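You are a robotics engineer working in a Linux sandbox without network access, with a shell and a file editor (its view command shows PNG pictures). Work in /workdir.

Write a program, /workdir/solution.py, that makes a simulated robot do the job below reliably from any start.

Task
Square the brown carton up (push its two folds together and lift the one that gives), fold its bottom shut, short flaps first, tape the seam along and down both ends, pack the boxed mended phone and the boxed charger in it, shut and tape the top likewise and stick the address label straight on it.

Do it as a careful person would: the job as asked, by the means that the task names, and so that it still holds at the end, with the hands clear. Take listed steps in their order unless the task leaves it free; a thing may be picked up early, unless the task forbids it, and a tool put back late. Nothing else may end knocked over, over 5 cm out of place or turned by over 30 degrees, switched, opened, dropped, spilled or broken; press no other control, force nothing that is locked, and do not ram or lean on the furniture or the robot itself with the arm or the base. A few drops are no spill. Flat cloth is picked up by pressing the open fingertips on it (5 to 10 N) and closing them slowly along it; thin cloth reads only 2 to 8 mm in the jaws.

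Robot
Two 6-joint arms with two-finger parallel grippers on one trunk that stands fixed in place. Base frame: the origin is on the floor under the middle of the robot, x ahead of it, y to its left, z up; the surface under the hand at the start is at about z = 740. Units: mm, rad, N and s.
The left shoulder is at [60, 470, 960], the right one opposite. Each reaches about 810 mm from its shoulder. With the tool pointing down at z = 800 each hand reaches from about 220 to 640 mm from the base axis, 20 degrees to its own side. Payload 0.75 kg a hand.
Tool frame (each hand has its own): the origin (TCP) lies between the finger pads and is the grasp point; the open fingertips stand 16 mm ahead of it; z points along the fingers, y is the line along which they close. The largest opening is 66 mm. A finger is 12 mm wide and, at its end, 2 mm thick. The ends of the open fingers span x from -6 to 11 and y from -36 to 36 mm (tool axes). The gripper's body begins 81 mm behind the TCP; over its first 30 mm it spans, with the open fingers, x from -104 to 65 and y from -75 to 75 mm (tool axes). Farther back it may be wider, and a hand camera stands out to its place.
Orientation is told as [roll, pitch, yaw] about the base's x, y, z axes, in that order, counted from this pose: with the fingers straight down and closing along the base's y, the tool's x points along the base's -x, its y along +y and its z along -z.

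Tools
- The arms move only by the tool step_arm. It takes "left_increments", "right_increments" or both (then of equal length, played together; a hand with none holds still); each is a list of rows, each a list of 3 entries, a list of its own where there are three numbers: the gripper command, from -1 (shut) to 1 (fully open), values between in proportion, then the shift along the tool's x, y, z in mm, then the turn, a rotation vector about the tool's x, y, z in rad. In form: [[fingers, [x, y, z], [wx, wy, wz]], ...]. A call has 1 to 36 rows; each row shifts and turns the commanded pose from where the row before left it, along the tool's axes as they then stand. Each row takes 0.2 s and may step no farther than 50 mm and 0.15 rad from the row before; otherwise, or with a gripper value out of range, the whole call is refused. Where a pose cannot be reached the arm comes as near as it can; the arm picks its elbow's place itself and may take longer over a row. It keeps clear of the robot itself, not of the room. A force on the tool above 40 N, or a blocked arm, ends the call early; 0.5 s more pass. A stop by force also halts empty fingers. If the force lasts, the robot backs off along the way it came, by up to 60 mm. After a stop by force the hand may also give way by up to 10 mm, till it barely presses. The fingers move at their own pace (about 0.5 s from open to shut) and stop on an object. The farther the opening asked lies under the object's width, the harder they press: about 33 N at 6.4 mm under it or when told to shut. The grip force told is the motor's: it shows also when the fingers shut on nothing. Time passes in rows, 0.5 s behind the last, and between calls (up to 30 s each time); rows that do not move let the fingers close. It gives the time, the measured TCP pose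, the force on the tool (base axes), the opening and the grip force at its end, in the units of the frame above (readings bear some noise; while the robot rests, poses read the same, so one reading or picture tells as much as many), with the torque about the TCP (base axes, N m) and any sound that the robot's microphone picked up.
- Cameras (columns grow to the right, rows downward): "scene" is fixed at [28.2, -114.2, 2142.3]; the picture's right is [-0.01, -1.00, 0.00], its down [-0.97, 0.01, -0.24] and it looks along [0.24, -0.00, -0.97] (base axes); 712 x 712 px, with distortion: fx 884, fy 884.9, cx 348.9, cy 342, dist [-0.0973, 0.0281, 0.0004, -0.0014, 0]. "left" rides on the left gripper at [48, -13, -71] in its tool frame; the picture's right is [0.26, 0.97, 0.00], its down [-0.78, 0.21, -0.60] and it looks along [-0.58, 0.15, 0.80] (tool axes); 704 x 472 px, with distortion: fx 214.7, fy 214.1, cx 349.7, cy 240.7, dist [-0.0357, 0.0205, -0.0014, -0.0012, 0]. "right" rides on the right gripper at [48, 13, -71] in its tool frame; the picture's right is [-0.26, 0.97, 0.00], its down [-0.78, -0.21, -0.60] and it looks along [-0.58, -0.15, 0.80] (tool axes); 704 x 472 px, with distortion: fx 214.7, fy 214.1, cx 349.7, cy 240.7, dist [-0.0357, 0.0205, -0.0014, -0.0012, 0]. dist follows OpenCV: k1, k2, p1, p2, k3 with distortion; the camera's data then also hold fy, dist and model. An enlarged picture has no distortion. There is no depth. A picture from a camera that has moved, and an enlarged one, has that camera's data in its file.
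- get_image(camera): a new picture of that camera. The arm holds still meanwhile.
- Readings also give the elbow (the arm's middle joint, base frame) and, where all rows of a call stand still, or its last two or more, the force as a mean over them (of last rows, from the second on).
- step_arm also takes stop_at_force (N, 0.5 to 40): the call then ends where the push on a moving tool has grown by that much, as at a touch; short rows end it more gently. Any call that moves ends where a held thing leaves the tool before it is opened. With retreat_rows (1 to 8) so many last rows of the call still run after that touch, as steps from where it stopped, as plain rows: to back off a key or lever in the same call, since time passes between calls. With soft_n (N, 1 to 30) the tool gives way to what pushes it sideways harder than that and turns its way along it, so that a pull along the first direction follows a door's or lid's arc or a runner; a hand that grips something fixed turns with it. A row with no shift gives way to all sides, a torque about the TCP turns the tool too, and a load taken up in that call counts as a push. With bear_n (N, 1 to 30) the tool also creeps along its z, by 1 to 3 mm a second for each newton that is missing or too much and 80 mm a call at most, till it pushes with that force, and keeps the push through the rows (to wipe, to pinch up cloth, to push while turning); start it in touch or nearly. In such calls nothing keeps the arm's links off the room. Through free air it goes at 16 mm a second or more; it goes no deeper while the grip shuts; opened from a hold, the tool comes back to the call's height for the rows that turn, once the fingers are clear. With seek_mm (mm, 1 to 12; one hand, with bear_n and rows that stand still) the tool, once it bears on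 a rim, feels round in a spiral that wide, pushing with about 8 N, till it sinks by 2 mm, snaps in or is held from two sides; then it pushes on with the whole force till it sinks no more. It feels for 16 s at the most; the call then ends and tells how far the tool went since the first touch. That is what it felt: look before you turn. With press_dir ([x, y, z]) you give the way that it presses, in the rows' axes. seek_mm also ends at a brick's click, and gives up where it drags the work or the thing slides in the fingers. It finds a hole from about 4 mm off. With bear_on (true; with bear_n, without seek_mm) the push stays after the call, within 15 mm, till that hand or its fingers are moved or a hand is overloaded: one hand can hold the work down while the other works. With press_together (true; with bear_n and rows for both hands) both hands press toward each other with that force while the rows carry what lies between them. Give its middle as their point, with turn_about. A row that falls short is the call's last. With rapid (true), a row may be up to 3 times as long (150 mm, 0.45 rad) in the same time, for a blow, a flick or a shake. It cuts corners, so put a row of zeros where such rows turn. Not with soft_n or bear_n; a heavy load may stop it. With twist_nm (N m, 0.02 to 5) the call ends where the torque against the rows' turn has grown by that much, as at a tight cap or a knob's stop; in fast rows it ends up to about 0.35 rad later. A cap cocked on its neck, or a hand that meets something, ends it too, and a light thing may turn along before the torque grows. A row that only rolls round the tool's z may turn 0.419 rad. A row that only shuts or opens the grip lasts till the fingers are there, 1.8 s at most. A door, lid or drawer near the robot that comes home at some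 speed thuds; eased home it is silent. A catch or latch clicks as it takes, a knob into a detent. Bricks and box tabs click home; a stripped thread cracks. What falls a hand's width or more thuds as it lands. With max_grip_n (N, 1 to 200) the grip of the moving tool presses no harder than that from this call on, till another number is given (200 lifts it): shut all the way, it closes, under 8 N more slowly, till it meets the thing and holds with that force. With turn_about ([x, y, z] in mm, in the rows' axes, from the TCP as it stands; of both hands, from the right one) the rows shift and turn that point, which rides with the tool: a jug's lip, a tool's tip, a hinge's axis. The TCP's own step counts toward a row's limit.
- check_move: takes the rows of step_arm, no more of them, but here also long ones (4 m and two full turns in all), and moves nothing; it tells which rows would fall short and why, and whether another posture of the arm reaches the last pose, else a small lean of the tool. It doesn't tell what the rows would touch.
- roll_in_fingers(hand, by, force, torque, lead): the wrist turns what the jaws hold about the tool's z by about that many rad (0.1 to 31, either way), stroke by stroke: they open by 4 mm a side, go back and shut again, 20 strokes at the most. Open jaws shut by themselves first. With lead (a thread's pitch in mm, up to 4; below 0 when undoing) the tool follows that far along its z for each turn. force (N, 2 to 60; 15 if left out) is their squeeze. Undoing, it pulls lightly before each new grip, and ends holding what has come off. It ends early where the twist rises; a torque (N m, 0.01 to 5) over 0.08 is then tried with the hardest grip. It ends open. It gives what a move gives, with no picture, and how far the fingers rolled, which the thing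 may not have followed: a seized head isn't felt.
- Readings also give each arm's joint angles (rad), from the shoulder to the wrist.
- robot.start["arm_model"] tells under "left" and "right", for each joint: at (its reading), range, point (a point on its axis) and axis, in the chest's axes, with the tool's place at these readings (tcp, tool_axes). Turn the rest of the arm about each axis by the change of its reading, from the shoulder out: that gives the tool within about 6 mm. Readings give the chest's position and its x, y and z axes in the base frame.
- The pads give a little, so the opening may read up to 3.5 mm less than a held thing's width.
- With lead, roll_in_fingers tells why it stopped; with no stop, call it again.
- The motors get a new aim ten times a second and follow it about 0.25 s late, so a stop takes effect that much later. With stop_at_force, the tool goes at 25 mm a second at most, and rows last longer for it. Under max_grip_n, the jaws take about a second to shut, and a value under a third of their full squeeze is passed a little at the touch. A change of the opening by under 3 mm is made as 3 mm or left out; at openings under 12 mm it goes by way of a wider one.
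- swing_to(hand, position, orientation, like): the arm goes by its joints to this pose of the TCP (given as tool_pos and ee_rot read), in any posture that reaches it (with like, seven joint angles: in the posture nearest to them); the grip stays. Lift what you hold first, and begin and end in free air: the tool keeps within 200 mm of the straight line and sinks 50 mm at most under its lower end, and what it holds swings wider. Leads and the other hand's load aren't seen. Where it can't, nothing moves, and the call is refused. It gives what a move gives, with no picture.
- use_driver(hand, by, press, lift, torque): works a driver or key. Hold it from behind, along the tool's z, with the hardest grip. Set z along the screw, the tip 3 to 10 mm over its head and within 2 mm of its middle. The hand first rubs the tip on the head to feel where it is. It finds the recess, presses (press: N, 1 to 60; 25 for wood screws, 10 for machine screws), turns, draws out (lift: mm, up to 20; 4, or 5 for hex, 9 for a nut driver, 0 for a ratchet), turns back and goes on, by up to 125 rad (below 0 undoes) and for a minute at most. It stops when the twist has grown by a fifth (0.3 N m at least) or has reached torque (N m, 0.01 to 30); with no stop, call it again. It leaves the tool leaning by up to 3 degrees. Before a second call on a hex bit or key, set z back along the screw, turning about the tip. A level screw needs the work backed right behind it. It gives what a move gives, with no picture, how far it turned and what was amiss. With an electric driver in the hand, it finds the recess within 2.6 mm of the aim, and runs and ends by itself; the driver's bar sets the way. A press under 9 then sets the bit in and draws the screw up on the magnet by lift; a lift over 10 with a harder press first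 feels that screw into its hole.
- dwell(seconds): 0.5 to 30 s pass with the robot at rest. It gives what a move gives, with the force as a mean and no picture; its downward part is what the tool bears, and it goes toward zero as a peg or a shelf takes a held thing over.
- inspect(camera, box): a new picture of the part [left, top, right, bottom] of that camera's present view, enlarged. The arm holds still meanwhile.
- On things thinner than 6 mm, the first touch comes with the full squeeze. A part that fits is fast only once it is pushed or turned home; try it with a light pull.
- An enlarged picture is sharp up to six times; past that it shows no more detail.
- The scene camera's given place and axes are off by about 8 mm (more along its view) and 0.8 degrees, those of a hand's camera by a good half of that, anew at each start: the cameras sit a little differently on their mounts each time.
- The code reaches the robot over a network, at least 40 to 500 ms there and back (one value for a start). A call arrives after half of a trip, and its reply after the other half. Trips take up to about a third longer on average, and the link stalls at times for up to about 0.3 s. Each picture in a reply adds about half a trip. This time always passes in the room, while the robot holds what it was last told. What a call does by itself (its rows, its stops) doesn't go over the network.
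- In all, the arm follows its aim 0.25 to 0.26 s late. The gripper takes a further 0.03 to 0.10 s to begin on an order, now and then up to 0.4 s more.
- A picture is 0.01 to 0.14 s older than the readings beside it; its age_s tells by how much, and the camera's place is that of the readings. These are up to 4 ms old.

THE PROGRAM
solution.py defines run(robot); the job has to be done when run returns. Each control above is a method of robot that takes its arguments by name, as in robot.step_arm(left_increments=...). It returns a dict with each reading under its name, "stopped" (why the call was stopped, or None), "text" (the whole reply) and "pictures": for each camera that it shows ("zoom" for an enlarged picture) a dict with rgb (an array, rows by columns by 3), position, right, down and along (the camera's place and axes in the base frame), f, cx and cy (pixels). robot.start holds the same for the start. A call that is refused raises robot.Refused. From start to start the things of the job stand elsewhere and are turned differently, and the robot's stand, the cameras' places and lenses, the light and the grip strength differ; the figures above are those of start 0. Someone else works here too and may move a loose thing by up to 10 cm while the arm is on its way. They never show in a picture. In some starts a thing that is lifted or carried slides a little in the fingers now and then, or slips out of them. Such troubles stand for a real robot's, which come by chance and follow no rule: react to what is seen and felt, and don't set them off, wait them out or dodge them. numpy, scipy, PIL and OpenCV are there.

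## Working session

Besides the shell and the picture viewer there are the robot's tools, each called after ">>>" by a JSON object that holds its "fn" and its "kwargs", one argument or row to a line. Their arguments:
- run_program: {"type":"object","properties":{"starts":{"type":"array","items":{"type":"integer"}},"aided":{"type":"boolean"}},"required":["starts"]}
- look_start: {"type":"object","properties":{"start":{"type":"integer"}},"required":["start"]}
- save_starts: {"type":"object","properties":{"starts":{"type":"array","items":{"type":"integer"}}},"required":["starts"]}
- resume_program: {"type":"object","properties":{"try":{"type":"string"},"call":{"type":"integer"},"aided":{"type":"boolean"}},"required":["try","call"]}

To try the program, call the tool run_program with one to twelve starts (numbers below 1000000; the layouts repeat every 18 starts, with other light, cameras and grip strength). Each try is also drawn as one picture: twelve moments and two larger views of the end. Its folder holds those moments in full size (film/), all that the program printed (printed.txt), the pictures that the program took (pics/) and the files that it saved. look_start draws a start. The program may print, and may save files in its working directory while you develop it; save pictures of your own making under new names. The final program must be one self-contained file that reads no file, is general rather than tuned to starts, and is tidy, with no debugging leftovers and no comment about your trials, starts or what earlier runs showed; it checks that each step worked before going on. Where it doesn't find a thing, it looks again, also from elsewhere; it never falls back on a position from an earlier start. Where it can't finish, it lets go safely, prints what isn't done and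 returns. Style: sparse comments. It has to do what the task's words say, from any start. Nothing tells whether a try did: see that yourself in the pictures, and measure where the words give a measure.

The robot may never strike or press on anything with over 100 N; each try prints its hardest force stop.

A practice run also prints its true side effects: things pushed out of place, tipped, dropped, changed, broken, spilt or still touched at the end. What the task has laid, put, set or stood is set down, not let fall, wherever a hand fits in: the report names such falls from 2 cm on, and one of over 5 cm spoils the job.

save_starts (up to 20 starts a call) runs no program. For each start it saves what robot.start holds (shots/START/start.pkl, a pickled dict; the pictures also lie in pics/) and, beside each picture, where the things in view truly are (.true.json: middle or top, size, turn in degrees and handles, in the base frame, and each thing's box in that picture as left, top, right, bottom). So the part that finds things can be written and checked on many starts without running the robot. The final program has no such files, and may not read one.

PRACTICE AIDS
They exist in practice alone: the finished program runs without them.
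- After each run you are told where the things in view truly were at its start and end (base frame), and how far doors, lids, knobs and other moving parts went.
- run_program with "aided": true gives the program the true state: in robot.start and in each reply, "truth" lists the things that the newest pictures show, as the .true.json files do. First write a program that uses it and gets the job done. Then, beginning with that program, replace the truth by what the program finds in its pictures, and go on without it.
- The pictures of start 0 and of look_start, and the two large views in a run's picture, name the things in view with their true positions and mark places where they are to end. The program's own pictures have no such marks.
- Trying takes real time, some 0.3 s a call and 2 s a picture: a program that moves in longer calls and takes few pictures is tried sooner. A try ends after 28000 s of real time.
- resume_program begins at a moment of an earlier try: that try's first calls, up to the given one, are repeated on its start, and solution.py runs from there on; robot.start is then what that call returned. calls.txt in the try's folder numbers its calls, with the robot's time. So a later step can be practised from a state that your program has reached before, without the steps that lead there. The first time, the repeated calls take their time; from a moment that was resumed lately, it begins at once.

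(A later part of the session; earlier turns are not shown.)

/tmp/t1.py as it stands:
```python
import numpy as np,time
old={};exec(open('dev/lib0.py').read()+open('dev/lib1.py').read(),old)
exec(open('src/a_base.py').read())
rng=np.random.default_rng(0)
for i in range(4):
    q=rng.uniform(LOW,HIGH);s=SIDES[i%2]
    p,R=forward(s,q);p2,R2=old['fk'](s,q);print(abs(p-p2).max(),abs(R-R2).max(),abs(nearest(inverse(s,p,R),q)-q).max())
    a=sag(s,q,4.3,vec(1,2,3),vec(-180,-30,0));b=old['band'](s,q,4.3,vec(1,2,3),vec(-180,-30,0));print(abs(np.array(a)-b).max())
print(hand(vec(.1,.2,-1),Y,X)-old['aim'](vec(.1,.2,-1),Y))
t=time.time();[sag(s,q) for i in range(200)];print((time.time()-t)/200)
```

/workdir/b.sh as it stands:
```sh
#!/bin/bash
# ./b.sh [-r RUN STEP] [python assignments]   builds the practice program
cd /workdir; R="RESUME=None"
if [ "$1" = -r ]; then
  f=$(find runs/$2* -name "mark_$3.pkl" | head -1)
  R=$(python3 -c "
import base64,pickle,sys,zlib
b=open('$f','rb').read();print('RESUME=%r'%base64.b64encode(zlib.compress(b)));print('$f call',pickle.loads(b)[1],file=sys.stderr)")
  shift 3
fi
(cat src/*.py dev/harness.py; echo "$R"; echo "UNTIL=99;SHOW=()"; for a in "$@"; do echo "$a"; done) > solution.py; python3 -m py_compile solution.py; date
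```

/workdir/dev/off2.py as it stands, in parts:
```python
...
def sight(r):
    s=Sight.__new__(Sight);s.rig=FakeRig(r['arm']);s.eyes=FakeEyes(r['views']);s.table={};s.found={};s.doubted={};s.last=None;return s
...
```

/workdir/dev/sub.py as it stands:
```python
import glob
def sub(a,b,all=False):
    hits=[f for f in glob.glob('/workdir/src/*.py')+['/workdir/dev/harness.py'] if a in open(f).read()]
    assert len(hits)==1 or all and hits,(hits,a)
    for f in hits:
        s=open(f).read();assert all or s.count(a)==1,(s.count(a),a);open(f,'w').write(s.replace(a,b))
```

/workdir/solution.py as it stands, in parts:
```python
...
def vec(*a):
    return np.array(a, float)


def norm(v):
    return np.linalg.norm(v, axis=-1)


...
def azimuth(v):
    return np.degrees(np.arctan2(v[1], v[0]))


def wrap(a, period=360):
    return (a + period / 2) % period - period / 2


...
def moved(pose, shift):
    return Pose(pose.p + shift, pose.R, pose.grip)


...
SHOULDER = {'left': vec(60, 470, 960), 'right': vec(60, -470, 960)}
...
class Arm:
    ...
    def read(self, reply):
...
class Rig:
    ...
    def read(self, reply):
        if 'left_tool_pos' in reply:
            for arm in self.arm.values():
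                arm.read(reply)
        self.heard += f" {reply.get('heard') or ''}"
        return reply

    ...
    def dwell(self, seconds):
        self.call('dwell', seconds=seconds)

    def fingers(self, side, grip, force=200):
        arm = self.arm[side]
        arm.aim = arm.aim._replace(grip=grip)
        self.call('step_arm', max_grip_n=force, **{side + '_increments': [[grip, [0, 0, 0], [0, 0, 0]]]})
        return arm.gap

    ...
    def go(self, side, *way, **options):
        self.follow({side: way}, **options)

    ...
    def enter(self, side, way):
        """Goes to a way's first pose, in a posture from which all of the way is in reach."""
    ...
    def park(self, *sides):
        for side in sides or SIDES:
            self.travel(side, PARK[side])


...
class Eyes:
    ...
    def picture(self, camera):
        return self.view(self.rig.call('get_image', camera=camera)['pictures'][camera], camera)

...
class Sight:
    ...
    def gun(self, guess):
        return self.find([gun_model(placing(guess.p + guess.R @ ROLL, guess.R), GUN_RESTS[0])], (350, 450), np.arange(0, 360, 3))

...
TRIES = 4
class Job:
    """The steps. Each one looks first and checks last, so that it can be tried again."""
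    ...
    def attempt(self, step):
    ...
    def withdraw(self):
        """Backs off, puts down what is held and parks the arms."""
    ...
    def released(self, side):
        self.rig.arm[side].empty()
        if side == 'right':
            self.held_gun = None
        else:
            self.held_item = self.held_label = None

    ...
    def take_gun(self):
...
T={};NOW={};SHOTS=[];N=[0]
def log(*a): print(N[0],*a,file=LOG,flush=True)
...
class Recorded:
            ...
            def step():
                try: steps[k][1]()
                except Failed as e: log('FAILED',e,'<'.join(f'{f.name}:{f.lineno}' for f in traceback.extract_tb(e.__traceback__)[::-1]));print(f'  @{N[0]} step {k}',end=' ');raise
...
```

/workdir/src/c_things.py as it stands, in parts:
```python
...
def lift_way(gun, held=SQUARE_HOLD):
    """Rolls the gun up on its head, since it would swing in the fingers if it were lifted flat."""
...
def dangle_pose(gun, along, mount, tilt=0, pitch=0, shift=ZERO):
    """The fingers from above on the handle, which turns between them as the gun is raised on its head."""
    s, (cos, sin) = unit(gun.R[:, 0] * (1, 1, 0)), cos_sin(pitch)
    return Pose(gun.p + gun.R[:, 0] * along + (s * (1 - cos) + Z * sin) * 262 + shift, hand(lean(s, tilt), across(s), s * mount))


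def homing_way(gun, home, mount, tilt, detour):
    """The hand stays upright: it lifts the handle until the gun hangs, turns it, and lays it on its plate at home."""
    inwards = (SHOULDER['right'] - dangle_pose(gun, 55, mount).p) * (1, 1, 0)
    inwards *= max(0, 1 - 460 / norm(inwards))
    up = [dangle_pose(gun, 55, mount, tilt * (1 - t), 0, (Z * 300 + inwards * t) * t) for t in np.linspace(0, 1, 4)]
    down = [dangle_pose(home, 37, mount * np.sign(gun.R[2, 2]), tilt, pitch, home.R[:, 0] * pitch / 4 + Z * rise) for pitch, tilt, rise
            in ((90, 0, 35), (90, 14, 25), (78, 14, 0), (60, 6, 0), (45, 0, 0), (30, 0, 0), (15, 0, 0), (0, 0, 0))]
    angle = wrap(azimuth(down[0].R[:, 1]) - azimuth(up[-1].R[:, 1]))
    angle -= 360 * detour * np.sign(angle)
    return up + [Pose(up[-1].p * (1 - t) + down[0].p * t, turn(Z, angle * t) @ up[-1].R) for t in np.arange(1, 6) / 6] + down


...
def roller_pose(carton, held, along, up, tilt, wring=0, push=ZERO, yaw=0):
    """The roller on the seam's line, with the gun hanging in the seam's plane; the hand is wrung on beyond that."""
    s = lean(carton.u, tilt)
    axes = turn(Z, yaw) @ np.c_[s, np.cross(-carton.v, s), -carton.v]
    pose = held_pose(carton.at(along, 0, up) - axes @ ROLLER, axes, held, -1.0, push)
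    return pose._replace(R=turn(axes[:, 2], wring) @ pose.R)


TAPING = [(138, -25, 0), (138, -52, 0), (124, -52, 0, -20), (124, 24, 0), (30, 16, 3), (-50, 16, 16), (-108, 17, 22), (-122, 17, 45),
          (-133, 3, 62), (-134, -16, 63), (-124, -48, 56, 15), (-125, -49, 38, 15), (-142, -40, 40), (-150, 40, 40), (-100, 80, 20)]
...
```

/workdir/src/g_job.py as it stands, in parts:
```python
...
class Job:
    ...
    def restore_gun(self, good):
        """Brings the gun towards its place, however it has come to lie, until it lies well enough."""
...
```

View /workdir/pics/m.png

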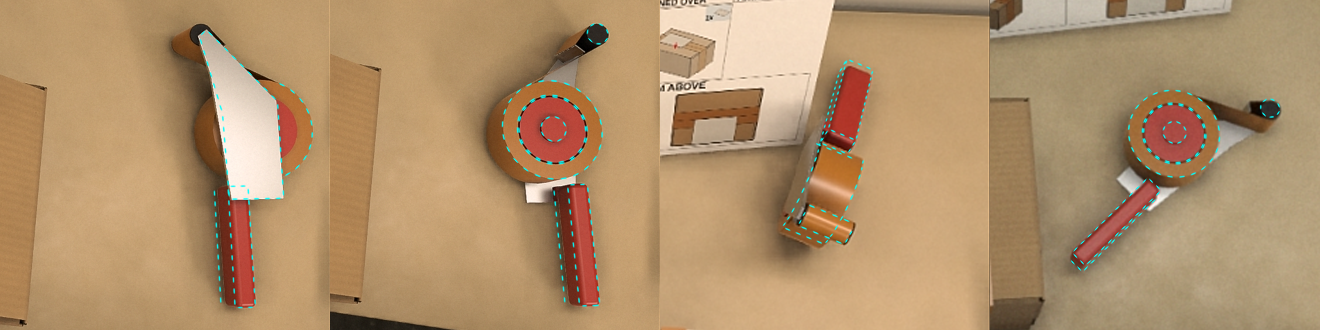

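```bash
cd /workdir/dev && python3 - <<'E'
from sub import sub
s=open('../src/c_things.py').read()
a=s.index("    inwards = (SHOULDER['right'] - dangle");b=s.index("    angle = wrap(azimuth(down[0]")
s=s[:a]+'''    out = (dangle_pose(gun, 55, mount).p - SHOULDER['right']) * (1, 1, 0)
    inwards = out * min(0, 460 / norm(out) - 1)
    up = [dangle_pose(gun, 55, mount, tilt * (1 - t), 0, (Z * 300 + inwards * t) * t) for t in np.linspace(0, 1, 4)]
    short = max(0, norm((home.p + home.R[:, 0] * 320 - SHOULDER['right'])[:2]) - 470)
    down = [dangle_pose(home, 37, mount * np.sign(gun.R[2, 2]), tilt, pitch, home.R[:, 0] * (pitch / 4 - short * (pitch > 12)) + Z * rise)
            for pitch, tilt, rise in ((90, 0, 35), (90, 14, 25), (78, 14, 0), (60, 6, 0), (45, 0, 0), (30, 0, 0), (15, 0, 0), (10, 0, 0), (0, 0, 0))]
'''+s[b:]
open('../src/c_things.py','w').write(s)
E
python3 t1.py; cat > x8.py <<'E'
def tape(self,spot):
    rng=np.random.default_rng(SEED);rig=self.rig
    for k in range(ROUNDS):
        log('#### ROUND',k)
        self.attempt(lambda:self.restore_gun(self.planner.liftable));print(k,'restored',T['red tape gun']['centre'],T['red tape gun']['yaw'],end=' | ')
        def drop():
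            self.take_gun();mode=MODES[k%len(MODES)];c=self.carton
            if mode==1: rig.enter('right',[roller_pose(c,self.held_gun,*key) for key in [(148,-25,0)]+TAPING])
            if mode==2: rig.go('right',*lift_way(self.gun,self.held_gun)[::-1][:2],step=15)
            if mode==3: rig.go('right',*lift_way(self.gun,self.held_gun)[::-1][:3],step=15)
            if mode==4: rig.go('right',moved(self.right.aim,vec(*rng.uniform(-40,40,2),60)),step=15)
            rig.fingers('right',1.0);self.released('right');rig.dwell(2)
        try: drop()
        except Failed as e: log('FAILED',e);self.withdraw()
        rig.go('right',moved(self.right.aim,Z*60));rig.park();self.sight.eyes.picture('scene');t=T['red tape gun'];print('fell',t['centre'],t['yaw'],t['tilt']);log('FELL',t)
    self.attempt(lambda:self.restore_gun(self.at_home))
Job.tape=tape;TRIES=2
_att=Job.attempt
def att(self,step):
    def s():
        try: step()
        except Failed as e: log('FAILED',e,'<'.join(f'{f.name}:{f.lineno}' for f in traceback.extract_tb(e.__traceback__)[::-1]));raise
    if step.__name__=='step': return step()
    return _att(self,s)
Job.attempt=att
E
cd ..; ./b.sh -r 084_start4 7 'UNTIL=8' 'SEED=0;ROUNDS=5;MODES=(2,3,0,4,1)'; cat dev/x8.py >> solution.py
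```

```text
085_start4 [513 -493 769] [ 0.1  0.  -1. ] 10.0 0.5299099192474347 [np.float64(0.53), np.float64(0.52), np.float64(0.53)] 4
  liftable False home cost 0.0
  homing 3.285227140675684
   0.0 s
085_start4 [483 -451 769] [0. 0. 1.] 10.0 0.6277994405030105 [np.float64(0.63), np.float64(0.45), np.float64(0.44)] 4
  liftable True home cost 0.0
  homing 0.0
   0.0 s
075_start3 [730 -349 794] [ 0.3 -0.9  0. ] 158.0 0.41081233307615417 [np.float64(0.41), np.float64(0.27), np.float64(0.22)] 2
  liftable False home cost 0.0
  tip ['[742 -297 905]', '[742 -297 835]', '[713 -367 832]', '[713 -367 902]'] [ 0.6  0.1 -0.8] 0.8875307471242533
  homing 26.968105842836593
  drag ['[709 -396 888]', '[709 -396 818]', '[709 -396 812]', '[549 -396 812]', '[549 -396 882]'] 0.013832746906986606 0.0
   1.3 s
077_start0 [489 -383 769] [0. 0. 1.] -46.0 0.5407362599331172 [np.float64(0.54), np.float64(0.47), np.float64(0.46)] 9
  liftable False home cost 0.0
  homing 0.0
   0.0 s
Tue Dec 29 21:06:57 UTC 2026runs/084_start4/mark_7.pkl call 211
```

>>> {"fn": "resume_program", "kwargs": {
  "try": "runs/084_start4",
  "call": 211,
  "aided": true
}}

```text
start 4: the program ran to its end; ended at 732 s after 144 calls; force stops 0; side effects: gp pad rest1 was pushed out of place; gp pad1 was pushed out of place; picture: runs/086_start4/film.png
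truly, at the start (base frame, mm): brown carton middle [503.0, -60.0, 742.0], turned -83.0 degrees; boxed mended phone middle [348.0, 245.0, 765.0], turned 93.0 degrees; brown carton inside top [459.0, -65.0, 818.0], turned -83.0 degrees; boxed charger middle [381.0, 102.0, 755.0], turned 89.0 degrees; address label middle [486.0, 167.0, 815.0], turned -81.0 degrees; brown carton front bottom flap middle [415.0, -71.0, 742.0], turned to 0.0 degrees (shut 90.0, open 0.0); brown carton left bottom flap middle [415.0, -35.0, 748.0], turned to 0.0 degrees (shut 90.0, open 0.0); brown carton back bottom flap middle [433.0, -219.0, 751.0], turned to 0.0 degrees (shut 90.0, open 0.0); label feeder middle [512.0, 171.0, 777.0], turned -81.0 degrees; brown carton left wall middle [499.0, -25.0, 748.0], turned to 2.0 degrees (shut 90.0, open 0.0); brown carton back wall middle [521.0, -209.0, 751.0], turned to 178.0 degrees (shut 90.0, open 0.0); brown carton left top flap middle [583.0, -15.0, 748.0], turned to 0.0 degrees (shut 90.0, open 0.0); brown carton front top flap middle [591.0, -49.0, 742.0], turned to 0.0 degrees (shut 90.0, open 0.0); brown carton back top flap middle [609.0, -198.0, 751.0], turned to 0.0 degrees (shut 90.0, open 0.0); grey caddy middle [441.0, 440.0, 764.0], turned -90.0 degrees; red tape gun middle [444.0, -471.0, 769.0], turned 10.0 degrees
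truly, at the end (base frame, mm): brown carton middle [374.0, -234.0, 866.0], turned 1.0 degrees; boxed mended phone middle [348.0, 245.0, 765.0], turned 93.0 degrees; brown carton inside top [372.0, -158.0, 911.0], turned 1.0 degrees; boxed charger middle [432.0, 283.0, 755.0], turned -90.0 degrees; address label middle [486.0, 167.0, 815.0], turned -81.0 degrees; orange press pad middle [365.0, -654.0, 767.0], turned -90.0 degrees; press pad rest middle [365.0, -654.0, 752.0], turned -90.0 degrees; bare display middle [358.0, -758.0, 766.0], turned -90.0 degrees; brown carton front bottom flap middle [373.0, -204.0, 940.0], turned to 53.3 degrees (shut 90.0, open 0.0); cracked black glass middle [374.0, -758.0, 768.0], turned -90.0 degrees
truly, parts that move: brown carton front bottom flap turns from 90 (shut) to 0 (open) degrees: 0 at the start, 0 to 53.3 on the way, 53.3 at the end; brown carton left bottom flap turns from 90 (shut) to 0 (open) degrees: 0 at the start, 0 to 94 on the way, 94 at the end; brown carton back bottom flap turns from 90 (shut) to 0 (open) degrees: 0 at the start, 0 to 52.8 on the way, 52.8 at the end; brown carton left wall turns from 90 (shut) to 0 (open) degrees: 2 at the start, 2 to 87.4 on the way, 87.4 at the end; brown carton back wall turns from 90 (shut) to 0 (open) degrees: 178 at the start, 92.6 to 178 on the way, 92.6 at the end; brown carton left top flap turns from 90 (shut) to 0 (open) degrees: 0 at the start, 0 to 0 on the way, 0 at the end; brown carton front top flap turns from 90 (shut) to 0 (open) degrees: 0 at the start, 0 to 0.1 on the way, 0.1 at the end; brown carton back top flap turns from 90 (shut) to 0 (open) degrees: 0 at the start, 0 to 1.6 on the way, 1.6 at the end
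0 restored [444.0, -471.0, 769.0] 10.0 | fell [629.0, -419.0, 796.0] 172.0 63
1 restored [427.0, -473.0, 769.0] 9.0 | fell [400.0, -424.0, 769.0] -27.0 0
2 restored [400.0, -424.0, 769.0] -27.0 | fell [403.0, -413.0, 1069.0] -52.0 90
Trying again: the gun may have been moved
Giving up: the gun may have been moved
  @355 step 7 NOT DONE from 7 tape the bottom
calls 355 cpu 29
```

```bash
cd /workdir && ls runs | tail -8 && cat runs/086_start4/log.txt | tail -80 && cat dev/x8.py
```

```text
084_start12
084_start14
084_start15
084_start16
084_start2
084_start4
085_start4
086_start4
235 step 20 t517 r[624 -356 889] e[2 -2 0] F[-8 -1 1] Ty0.09 g0.0  
237 SEE confirm gun[65] 0.0s
238 step 36 t526 r[485 -436 884] e[1 -2 2] F[-1 0 -3] Ty-0.13 g0.0  
239 step 19 t530 r[229 -567 1140] e[-1 -1 0] F[2 -1 2] Ty-0.05 g0.0  
243 SEE gun [528 -442 769] 150 n1 t0 sc0.54 true[523 -446 769] 149 tilt0 3.6s
244 step 1 t536 r[228 -566 1138] e[-1 0 -2] F[0 0 0] Ty0.11 g55.6  
245 step 27 t542 r[623 -477 848] e[2 -2 -1] F[-10 -1 -1] Ty-0.10 g55.6  
247 SEE confirm gun[56] 0.1s
248 step 6 t545 r[622 -476 768] e[-0 -0 -1] F[1 0 2] Ty0.14 g55.6  
249 step 1 t548 r[621 -476 767] e[-1 -1 -2] F[-9 0 2] Ty-0.28 g21.9  
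250 step 36 t556 r[525 -471 1064] e[1 1 -4] F[-6 -0 -6] Ty-0.19 g21.9  
251 step 36 t564 r[369 -499 987] e[2 -1 11] F[-1 1 11] Ty-0.04 g22.7  
252 step 26 t570 r[336 -504 769] e[-1 -1 -0] F[1 -0 2] Ty0.05 g21.9  
253 step 1 t571 r[335 -504 768] e[-2 -1 -1] F[1 -0 2] Ty0.08 g55.9  
254 step 3 t572 r[337 -504 849] e[1 -1 -0] F[-1 1 -4] Ty-0.10 g55.9  
255 step 9 t574 r[230 -565 1141] e[1 1 2] F[0 0 -4] Ty-0.11 g55.9  
259 SEE gun [431 -468 769] 9 n1 t0 sc0.64 true[427 -473 769] 9 tilt0 3.1s
260 step 1 t580 r[229 -565 1138] e[-0 1 -1] F[1 1 2] Ty0.04 g65.9  
261 step 11 t583 r[392 -495 848] e[-1 -3 -1] F[2 -1 3] Ty0.14 g65.9  
263 SEE confirm gun[61] 0.0s
264 step 6 t585 r[392 -492 768] e[-1 -1 -1] F[2 1 2] Ty0.14 g65.9  
265 step 1 t587 r[391 -492 767] e[-2 -0 -2] F[1 0 4] Ty-0.24 g21.6  
266 step 15 t590 r[431 -463 872] e[-3 -1 -3] F[0 1 -1] Ty0.06 g21.6  
267 step 20 t595 r[454 -361 1103] e[-0 -0 -5] F[1 -1 -8] Ty0.15 g21.6  
268 SEE held_gun [-1 0 2 0 0 0] sc0.59 true[1 -2 -6 0 1 1] roller err[4 5 -2] 0.3s
269 step 4 t597 r[441 -381 1071] e[-4 -2 -3] F[1 1 -2] Ty0.22 g21.6  
270 step 4 t598 r[424 -402 1027] e[-5 1 -3] F[0 1 -2] Ty0.22 g21.6  
271 step 4 t600 r[420 -422 977] e[-4 -2 -4] F[-5 3 -3] Ty0.28 g21.6  
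272 step 4 t601 r[420 -442 927] e[-3 -1 -4] F[-5 3 -2] Ty0.29 g21.6  
273 step 1 t602 r[420 -447 915] e[-3 -2 -4] F[-5 3 -2] Ty0.34 g21.6  
274 step 1 t604 r[419 -447 914] e[-3 -2 -5] F[-1 0 0] Ty0.03 g65.9  
275 dwel 0 t606 l[215 582 1137] e[-1 -1 -3] F[-0 -0 -0] Ty-0.01 g0.0 r[420 -447 914] e[-1 -2 -2] F[-1 1 1] Ty-0.06 g65.9  
276 step 2 t607 r[420 -446 976] e[-0 0 0] F[-0 1 -4] Ty-0.03 g65.9  
277 step 14 t611 r[229 -567 1140] e[-1 -2 1] F[2 -0 5] Ty0.03 g65.9  
279 FELL {'name': 'red tape gun', 'centre': [400.0, -424.0, 769.0], 'size': [307.0, 125.0, 58.0], 'yaw': -27.0, 'tilt': 0, 'foot_top_z': [740.0, 798.0], 'handles': [[309.0, -397.0, 769.0]]}
279 #### ROUND 2
282 SEE gun [405 -420 769] -27 n1 t0 sc0.62 true[400 -424 769] -27 tilt0 4.6s
283 step 11 t619 r[359 -416 847] e[-1 -0 -2] F[2 0 2] Ty0.13 g65.9  
285 SEE confirm gun[59] 0.0s
286 step 6 t622 r[358 -417 769] e[-2 -1 0] F[2 -0 2] Ty0.12 g65.9  
287 step 1 t623 r[358 -417 768] e[-2 -1 -1] F[1 1 6] Ty0.20 g21.6  
288 step 15 t627 r[408 -416 872] e[-3 1 -3] F[2 0 -1] Ty0.18 g21.6  
289 step 17 t631 r[389 -388 1104] e[0 -1 -4] F[-0 -0 -7] Ty0.08 g21.6  
290 SEE held_gun [-1 0 3 0 -0 1] sc0.59 true[1 1 -4 0 1 0] roller err[3 5 -2] 0.3s
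291 step 1 t633 r[389 -389 1110] e[0 -1 2] F[1 -0 -3] Ty0.09 g65.6 thud 
292 dwel 0 t635 l[215 582 1137] e[-1 -1 -3] F[0 0 0] Ty0.00 g0.0 r[389 -388 1111] e[0 -1 4] F[0 -1 -2] Ty0.09 g65.6  
293 step 2 t636 r[387 -387 1169] e[-2 -0 2] F[0 -1 -4] Ty0.01 g65.6  
294 step 23 t641 r[229 -567 1141] e[-0 -1 2] F[1 -1 -4] Ty-0.15 g65.6  
296 FELL {'name': 'red tape gun', 'centre': [403.0, -413.0, 1069.0], 'size': [307.0, 125.0, 58.0], 'yaw': -52.0, 'tilt': 90, 'foot_top_z': [904.0, 1233.0], 'handles': [[379.0, -382.0, 1155.0]]}
296 #### ROUND 3
300 step 9 t646 r[419 -433 1009] e[1 -2 0] F[-5 -0 -2] Ty0.12 g65.6  
304 step 9 t651 r[229 -563 1140] e[-1 3 0] F[2 -1 3] Ty-0.11 g65.6  
306 step 1 t653 l[215 581 1137] e[-1 -1 -3] F[1 -1 -2] Ty-0.01 g65.6  
307 step 14 t656 l[377 263 1009] e[1 -2 0] F[-5 2 -1] Ty0.10 g65.6  
311 step 5 t659 l[343 94 994] e[-0 -1 1] F[-3 4 0] Ty0.15 g65.6  
314 SEE gun [128 -291 766] 171 n-1 t0 sc0.41 true[587 -661 779] -162 tilt161 4.4s
315 step 1 t663 r[228 -565 1138] e[-1 1 -1] F[-1 2 -1] Ty-0.14 g55.6  
316 step 12 t666 r[222 -322 840] e[-1 1 0] F[1 1 3] Ty0.08 g55.6  
319 SEE confirm gun[11 12] 0.1s
319 FAILED the gun may have been moved confirm:1667<g:2470<hang_gun:2151<restore_gun:2138<<lambda>:2511<s:2527
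320 step 8 t670 l[343 95 1073] e[-0 -1 0] F[-4 5 -3] Ty-0.13 g65.6  
321 step 8 t672 r[223 -323 921] e[1 -1 1] F[-0 -0 -4] Ty-0.11 g55.6  
322 step 20 t676 l[215 581 1141] e[-1 -2 1] F[2 2 2] Ty-0.14 g65.6  
324 step 10 t680 r[230 -566 1141] e[0 0 2] F[0 -0 -4] Ty-0.12 g55.6  
329 step 1 t682 r[229 -565 1140] e[-1 1 -0] F[-0 -1 2] Ty0.05 g65.6  
330 step 11 t685 r[284 -293 1010] e[2 -2 1] F[0 -0 1] Ty0.10 g65.6  
334 step 11 t692 r[227 -567 1141] e[-3 -1 2] F[0 -0 -3] Ty-0.11 g65.6  
336 step 14 t696 l[376 265 1009] e[0 -0 0] F[-5 3 -1] Ty0.10 g65.6  
340 step 5 t699 l[341 94 992] e[-2 -1 -1] F[-4 4 -0] Ty0.13 g65.6  
343 SEE gun [298 -325 766] 6 n-1 t0 sc0.45 true[587 -661 779] -162 tilt161 5.6s
344 step 1 t703 r[228 -565 1139] e[-1 0 -1] F[-1 1 -1] Ty-0.09 g55.6  
345 step 34 t711 r[258 -560 947] e[0 -0 0] F[1 0 1] Ty0.05 g55.6  
346 step 8 t713 r[197 -317 838] e[-2 1 -1] F[0 0 2] Ty0.07 g55.6  
349 SEE confirm gun[8 18] 0.1s
349 FAILED the gun may have been moved confirm:1667<g:2470<hang_gun:2151<restore_gun:2138<<lambda>:2511<s:2527
350 step 8 t716 l[343 96 1073] e[0 0 0] F[-4 5 -3] Ty-0.07 g65.6  
351 step 8 t718 r[199 -318 921] e[1 0 1] F[0 -1 -4] Ty-0.12 g55.6  
352 step 20 t723 l[217 582 1140] e[1 -0 0] F[2 1 3] Ty-0.15 g65.6  
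354 step 32 t731 r[229 -567 1142] e[-1 -1 2] F[1 1 -3] Ty-0.13 g55.6  
355 FAILED the gun may have been moved confirm:1667<g:2470<hang_gun:2151<restore_gun:2138<<lambda>:2511<s:2527<attempt:1770<att:2530<tape:2511<<lambda>:1753<step:2493
def tape(self,spot):
    rng=np.random.default_rng(SEED);rig=self.rig
    for k in range(ROUNDS):
        log('#### ROUND',k)
        self.attempt(lambda:self.restore_gun(self.planner.liftable));print(k,'restored',T['red tape gun']['centre'],T['red tape gun']['yaw'],end=' | ')
        def drop():
            self.take_gun();mode=MODES[k%len(MODES)];c=self.carton
            if mode==1: rig.enter('right',[roller_pose(c,self.held_gun,*key) for key in [(148,-25,0)]+TAPING])
            if mode==2: rig.go('right',*lift_way(self.gun,self.held_gun)[::-1][:2],step=15)
            if mode==3: rig.go('right',*lift_way(self.gun,self.held_gun)[::-1][:3],step=15)
            if mode==4: rig.go('right',moved(self.right.aim,vec(*rng.uniform(-40,40,2),60)),step=15)
            rig.fingers('right',1.0);self.released('right');rig.dwell(2)
        try: drop()
        except Failed as e: log('FAILED',e);self.withdraw()
        rig.go('right',moved(self.right.aim,Z*60));rig.park();self.sight.eyes.picture('scene');t=T['red tape gun'];print('fell',t['centre'],t['yaw'],t['tilt']);log('FELL',t)
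    self.attempt(lambda:self.restore_gun(self.at_home))
Job.tape=tape;TRIES=2
_att=Job.attempt
def att(self,step):
    def s():
        try: step()
        except Failed as e: log('FAILED',e,'<'.join(f'{f.name}:{f.lineno}' for f in traceback.extract_tb(e.__traceback__)[::-1]));raise
    if step.__name__=='step': return step()
    return _att(self,s)
Job.attempt=att
```

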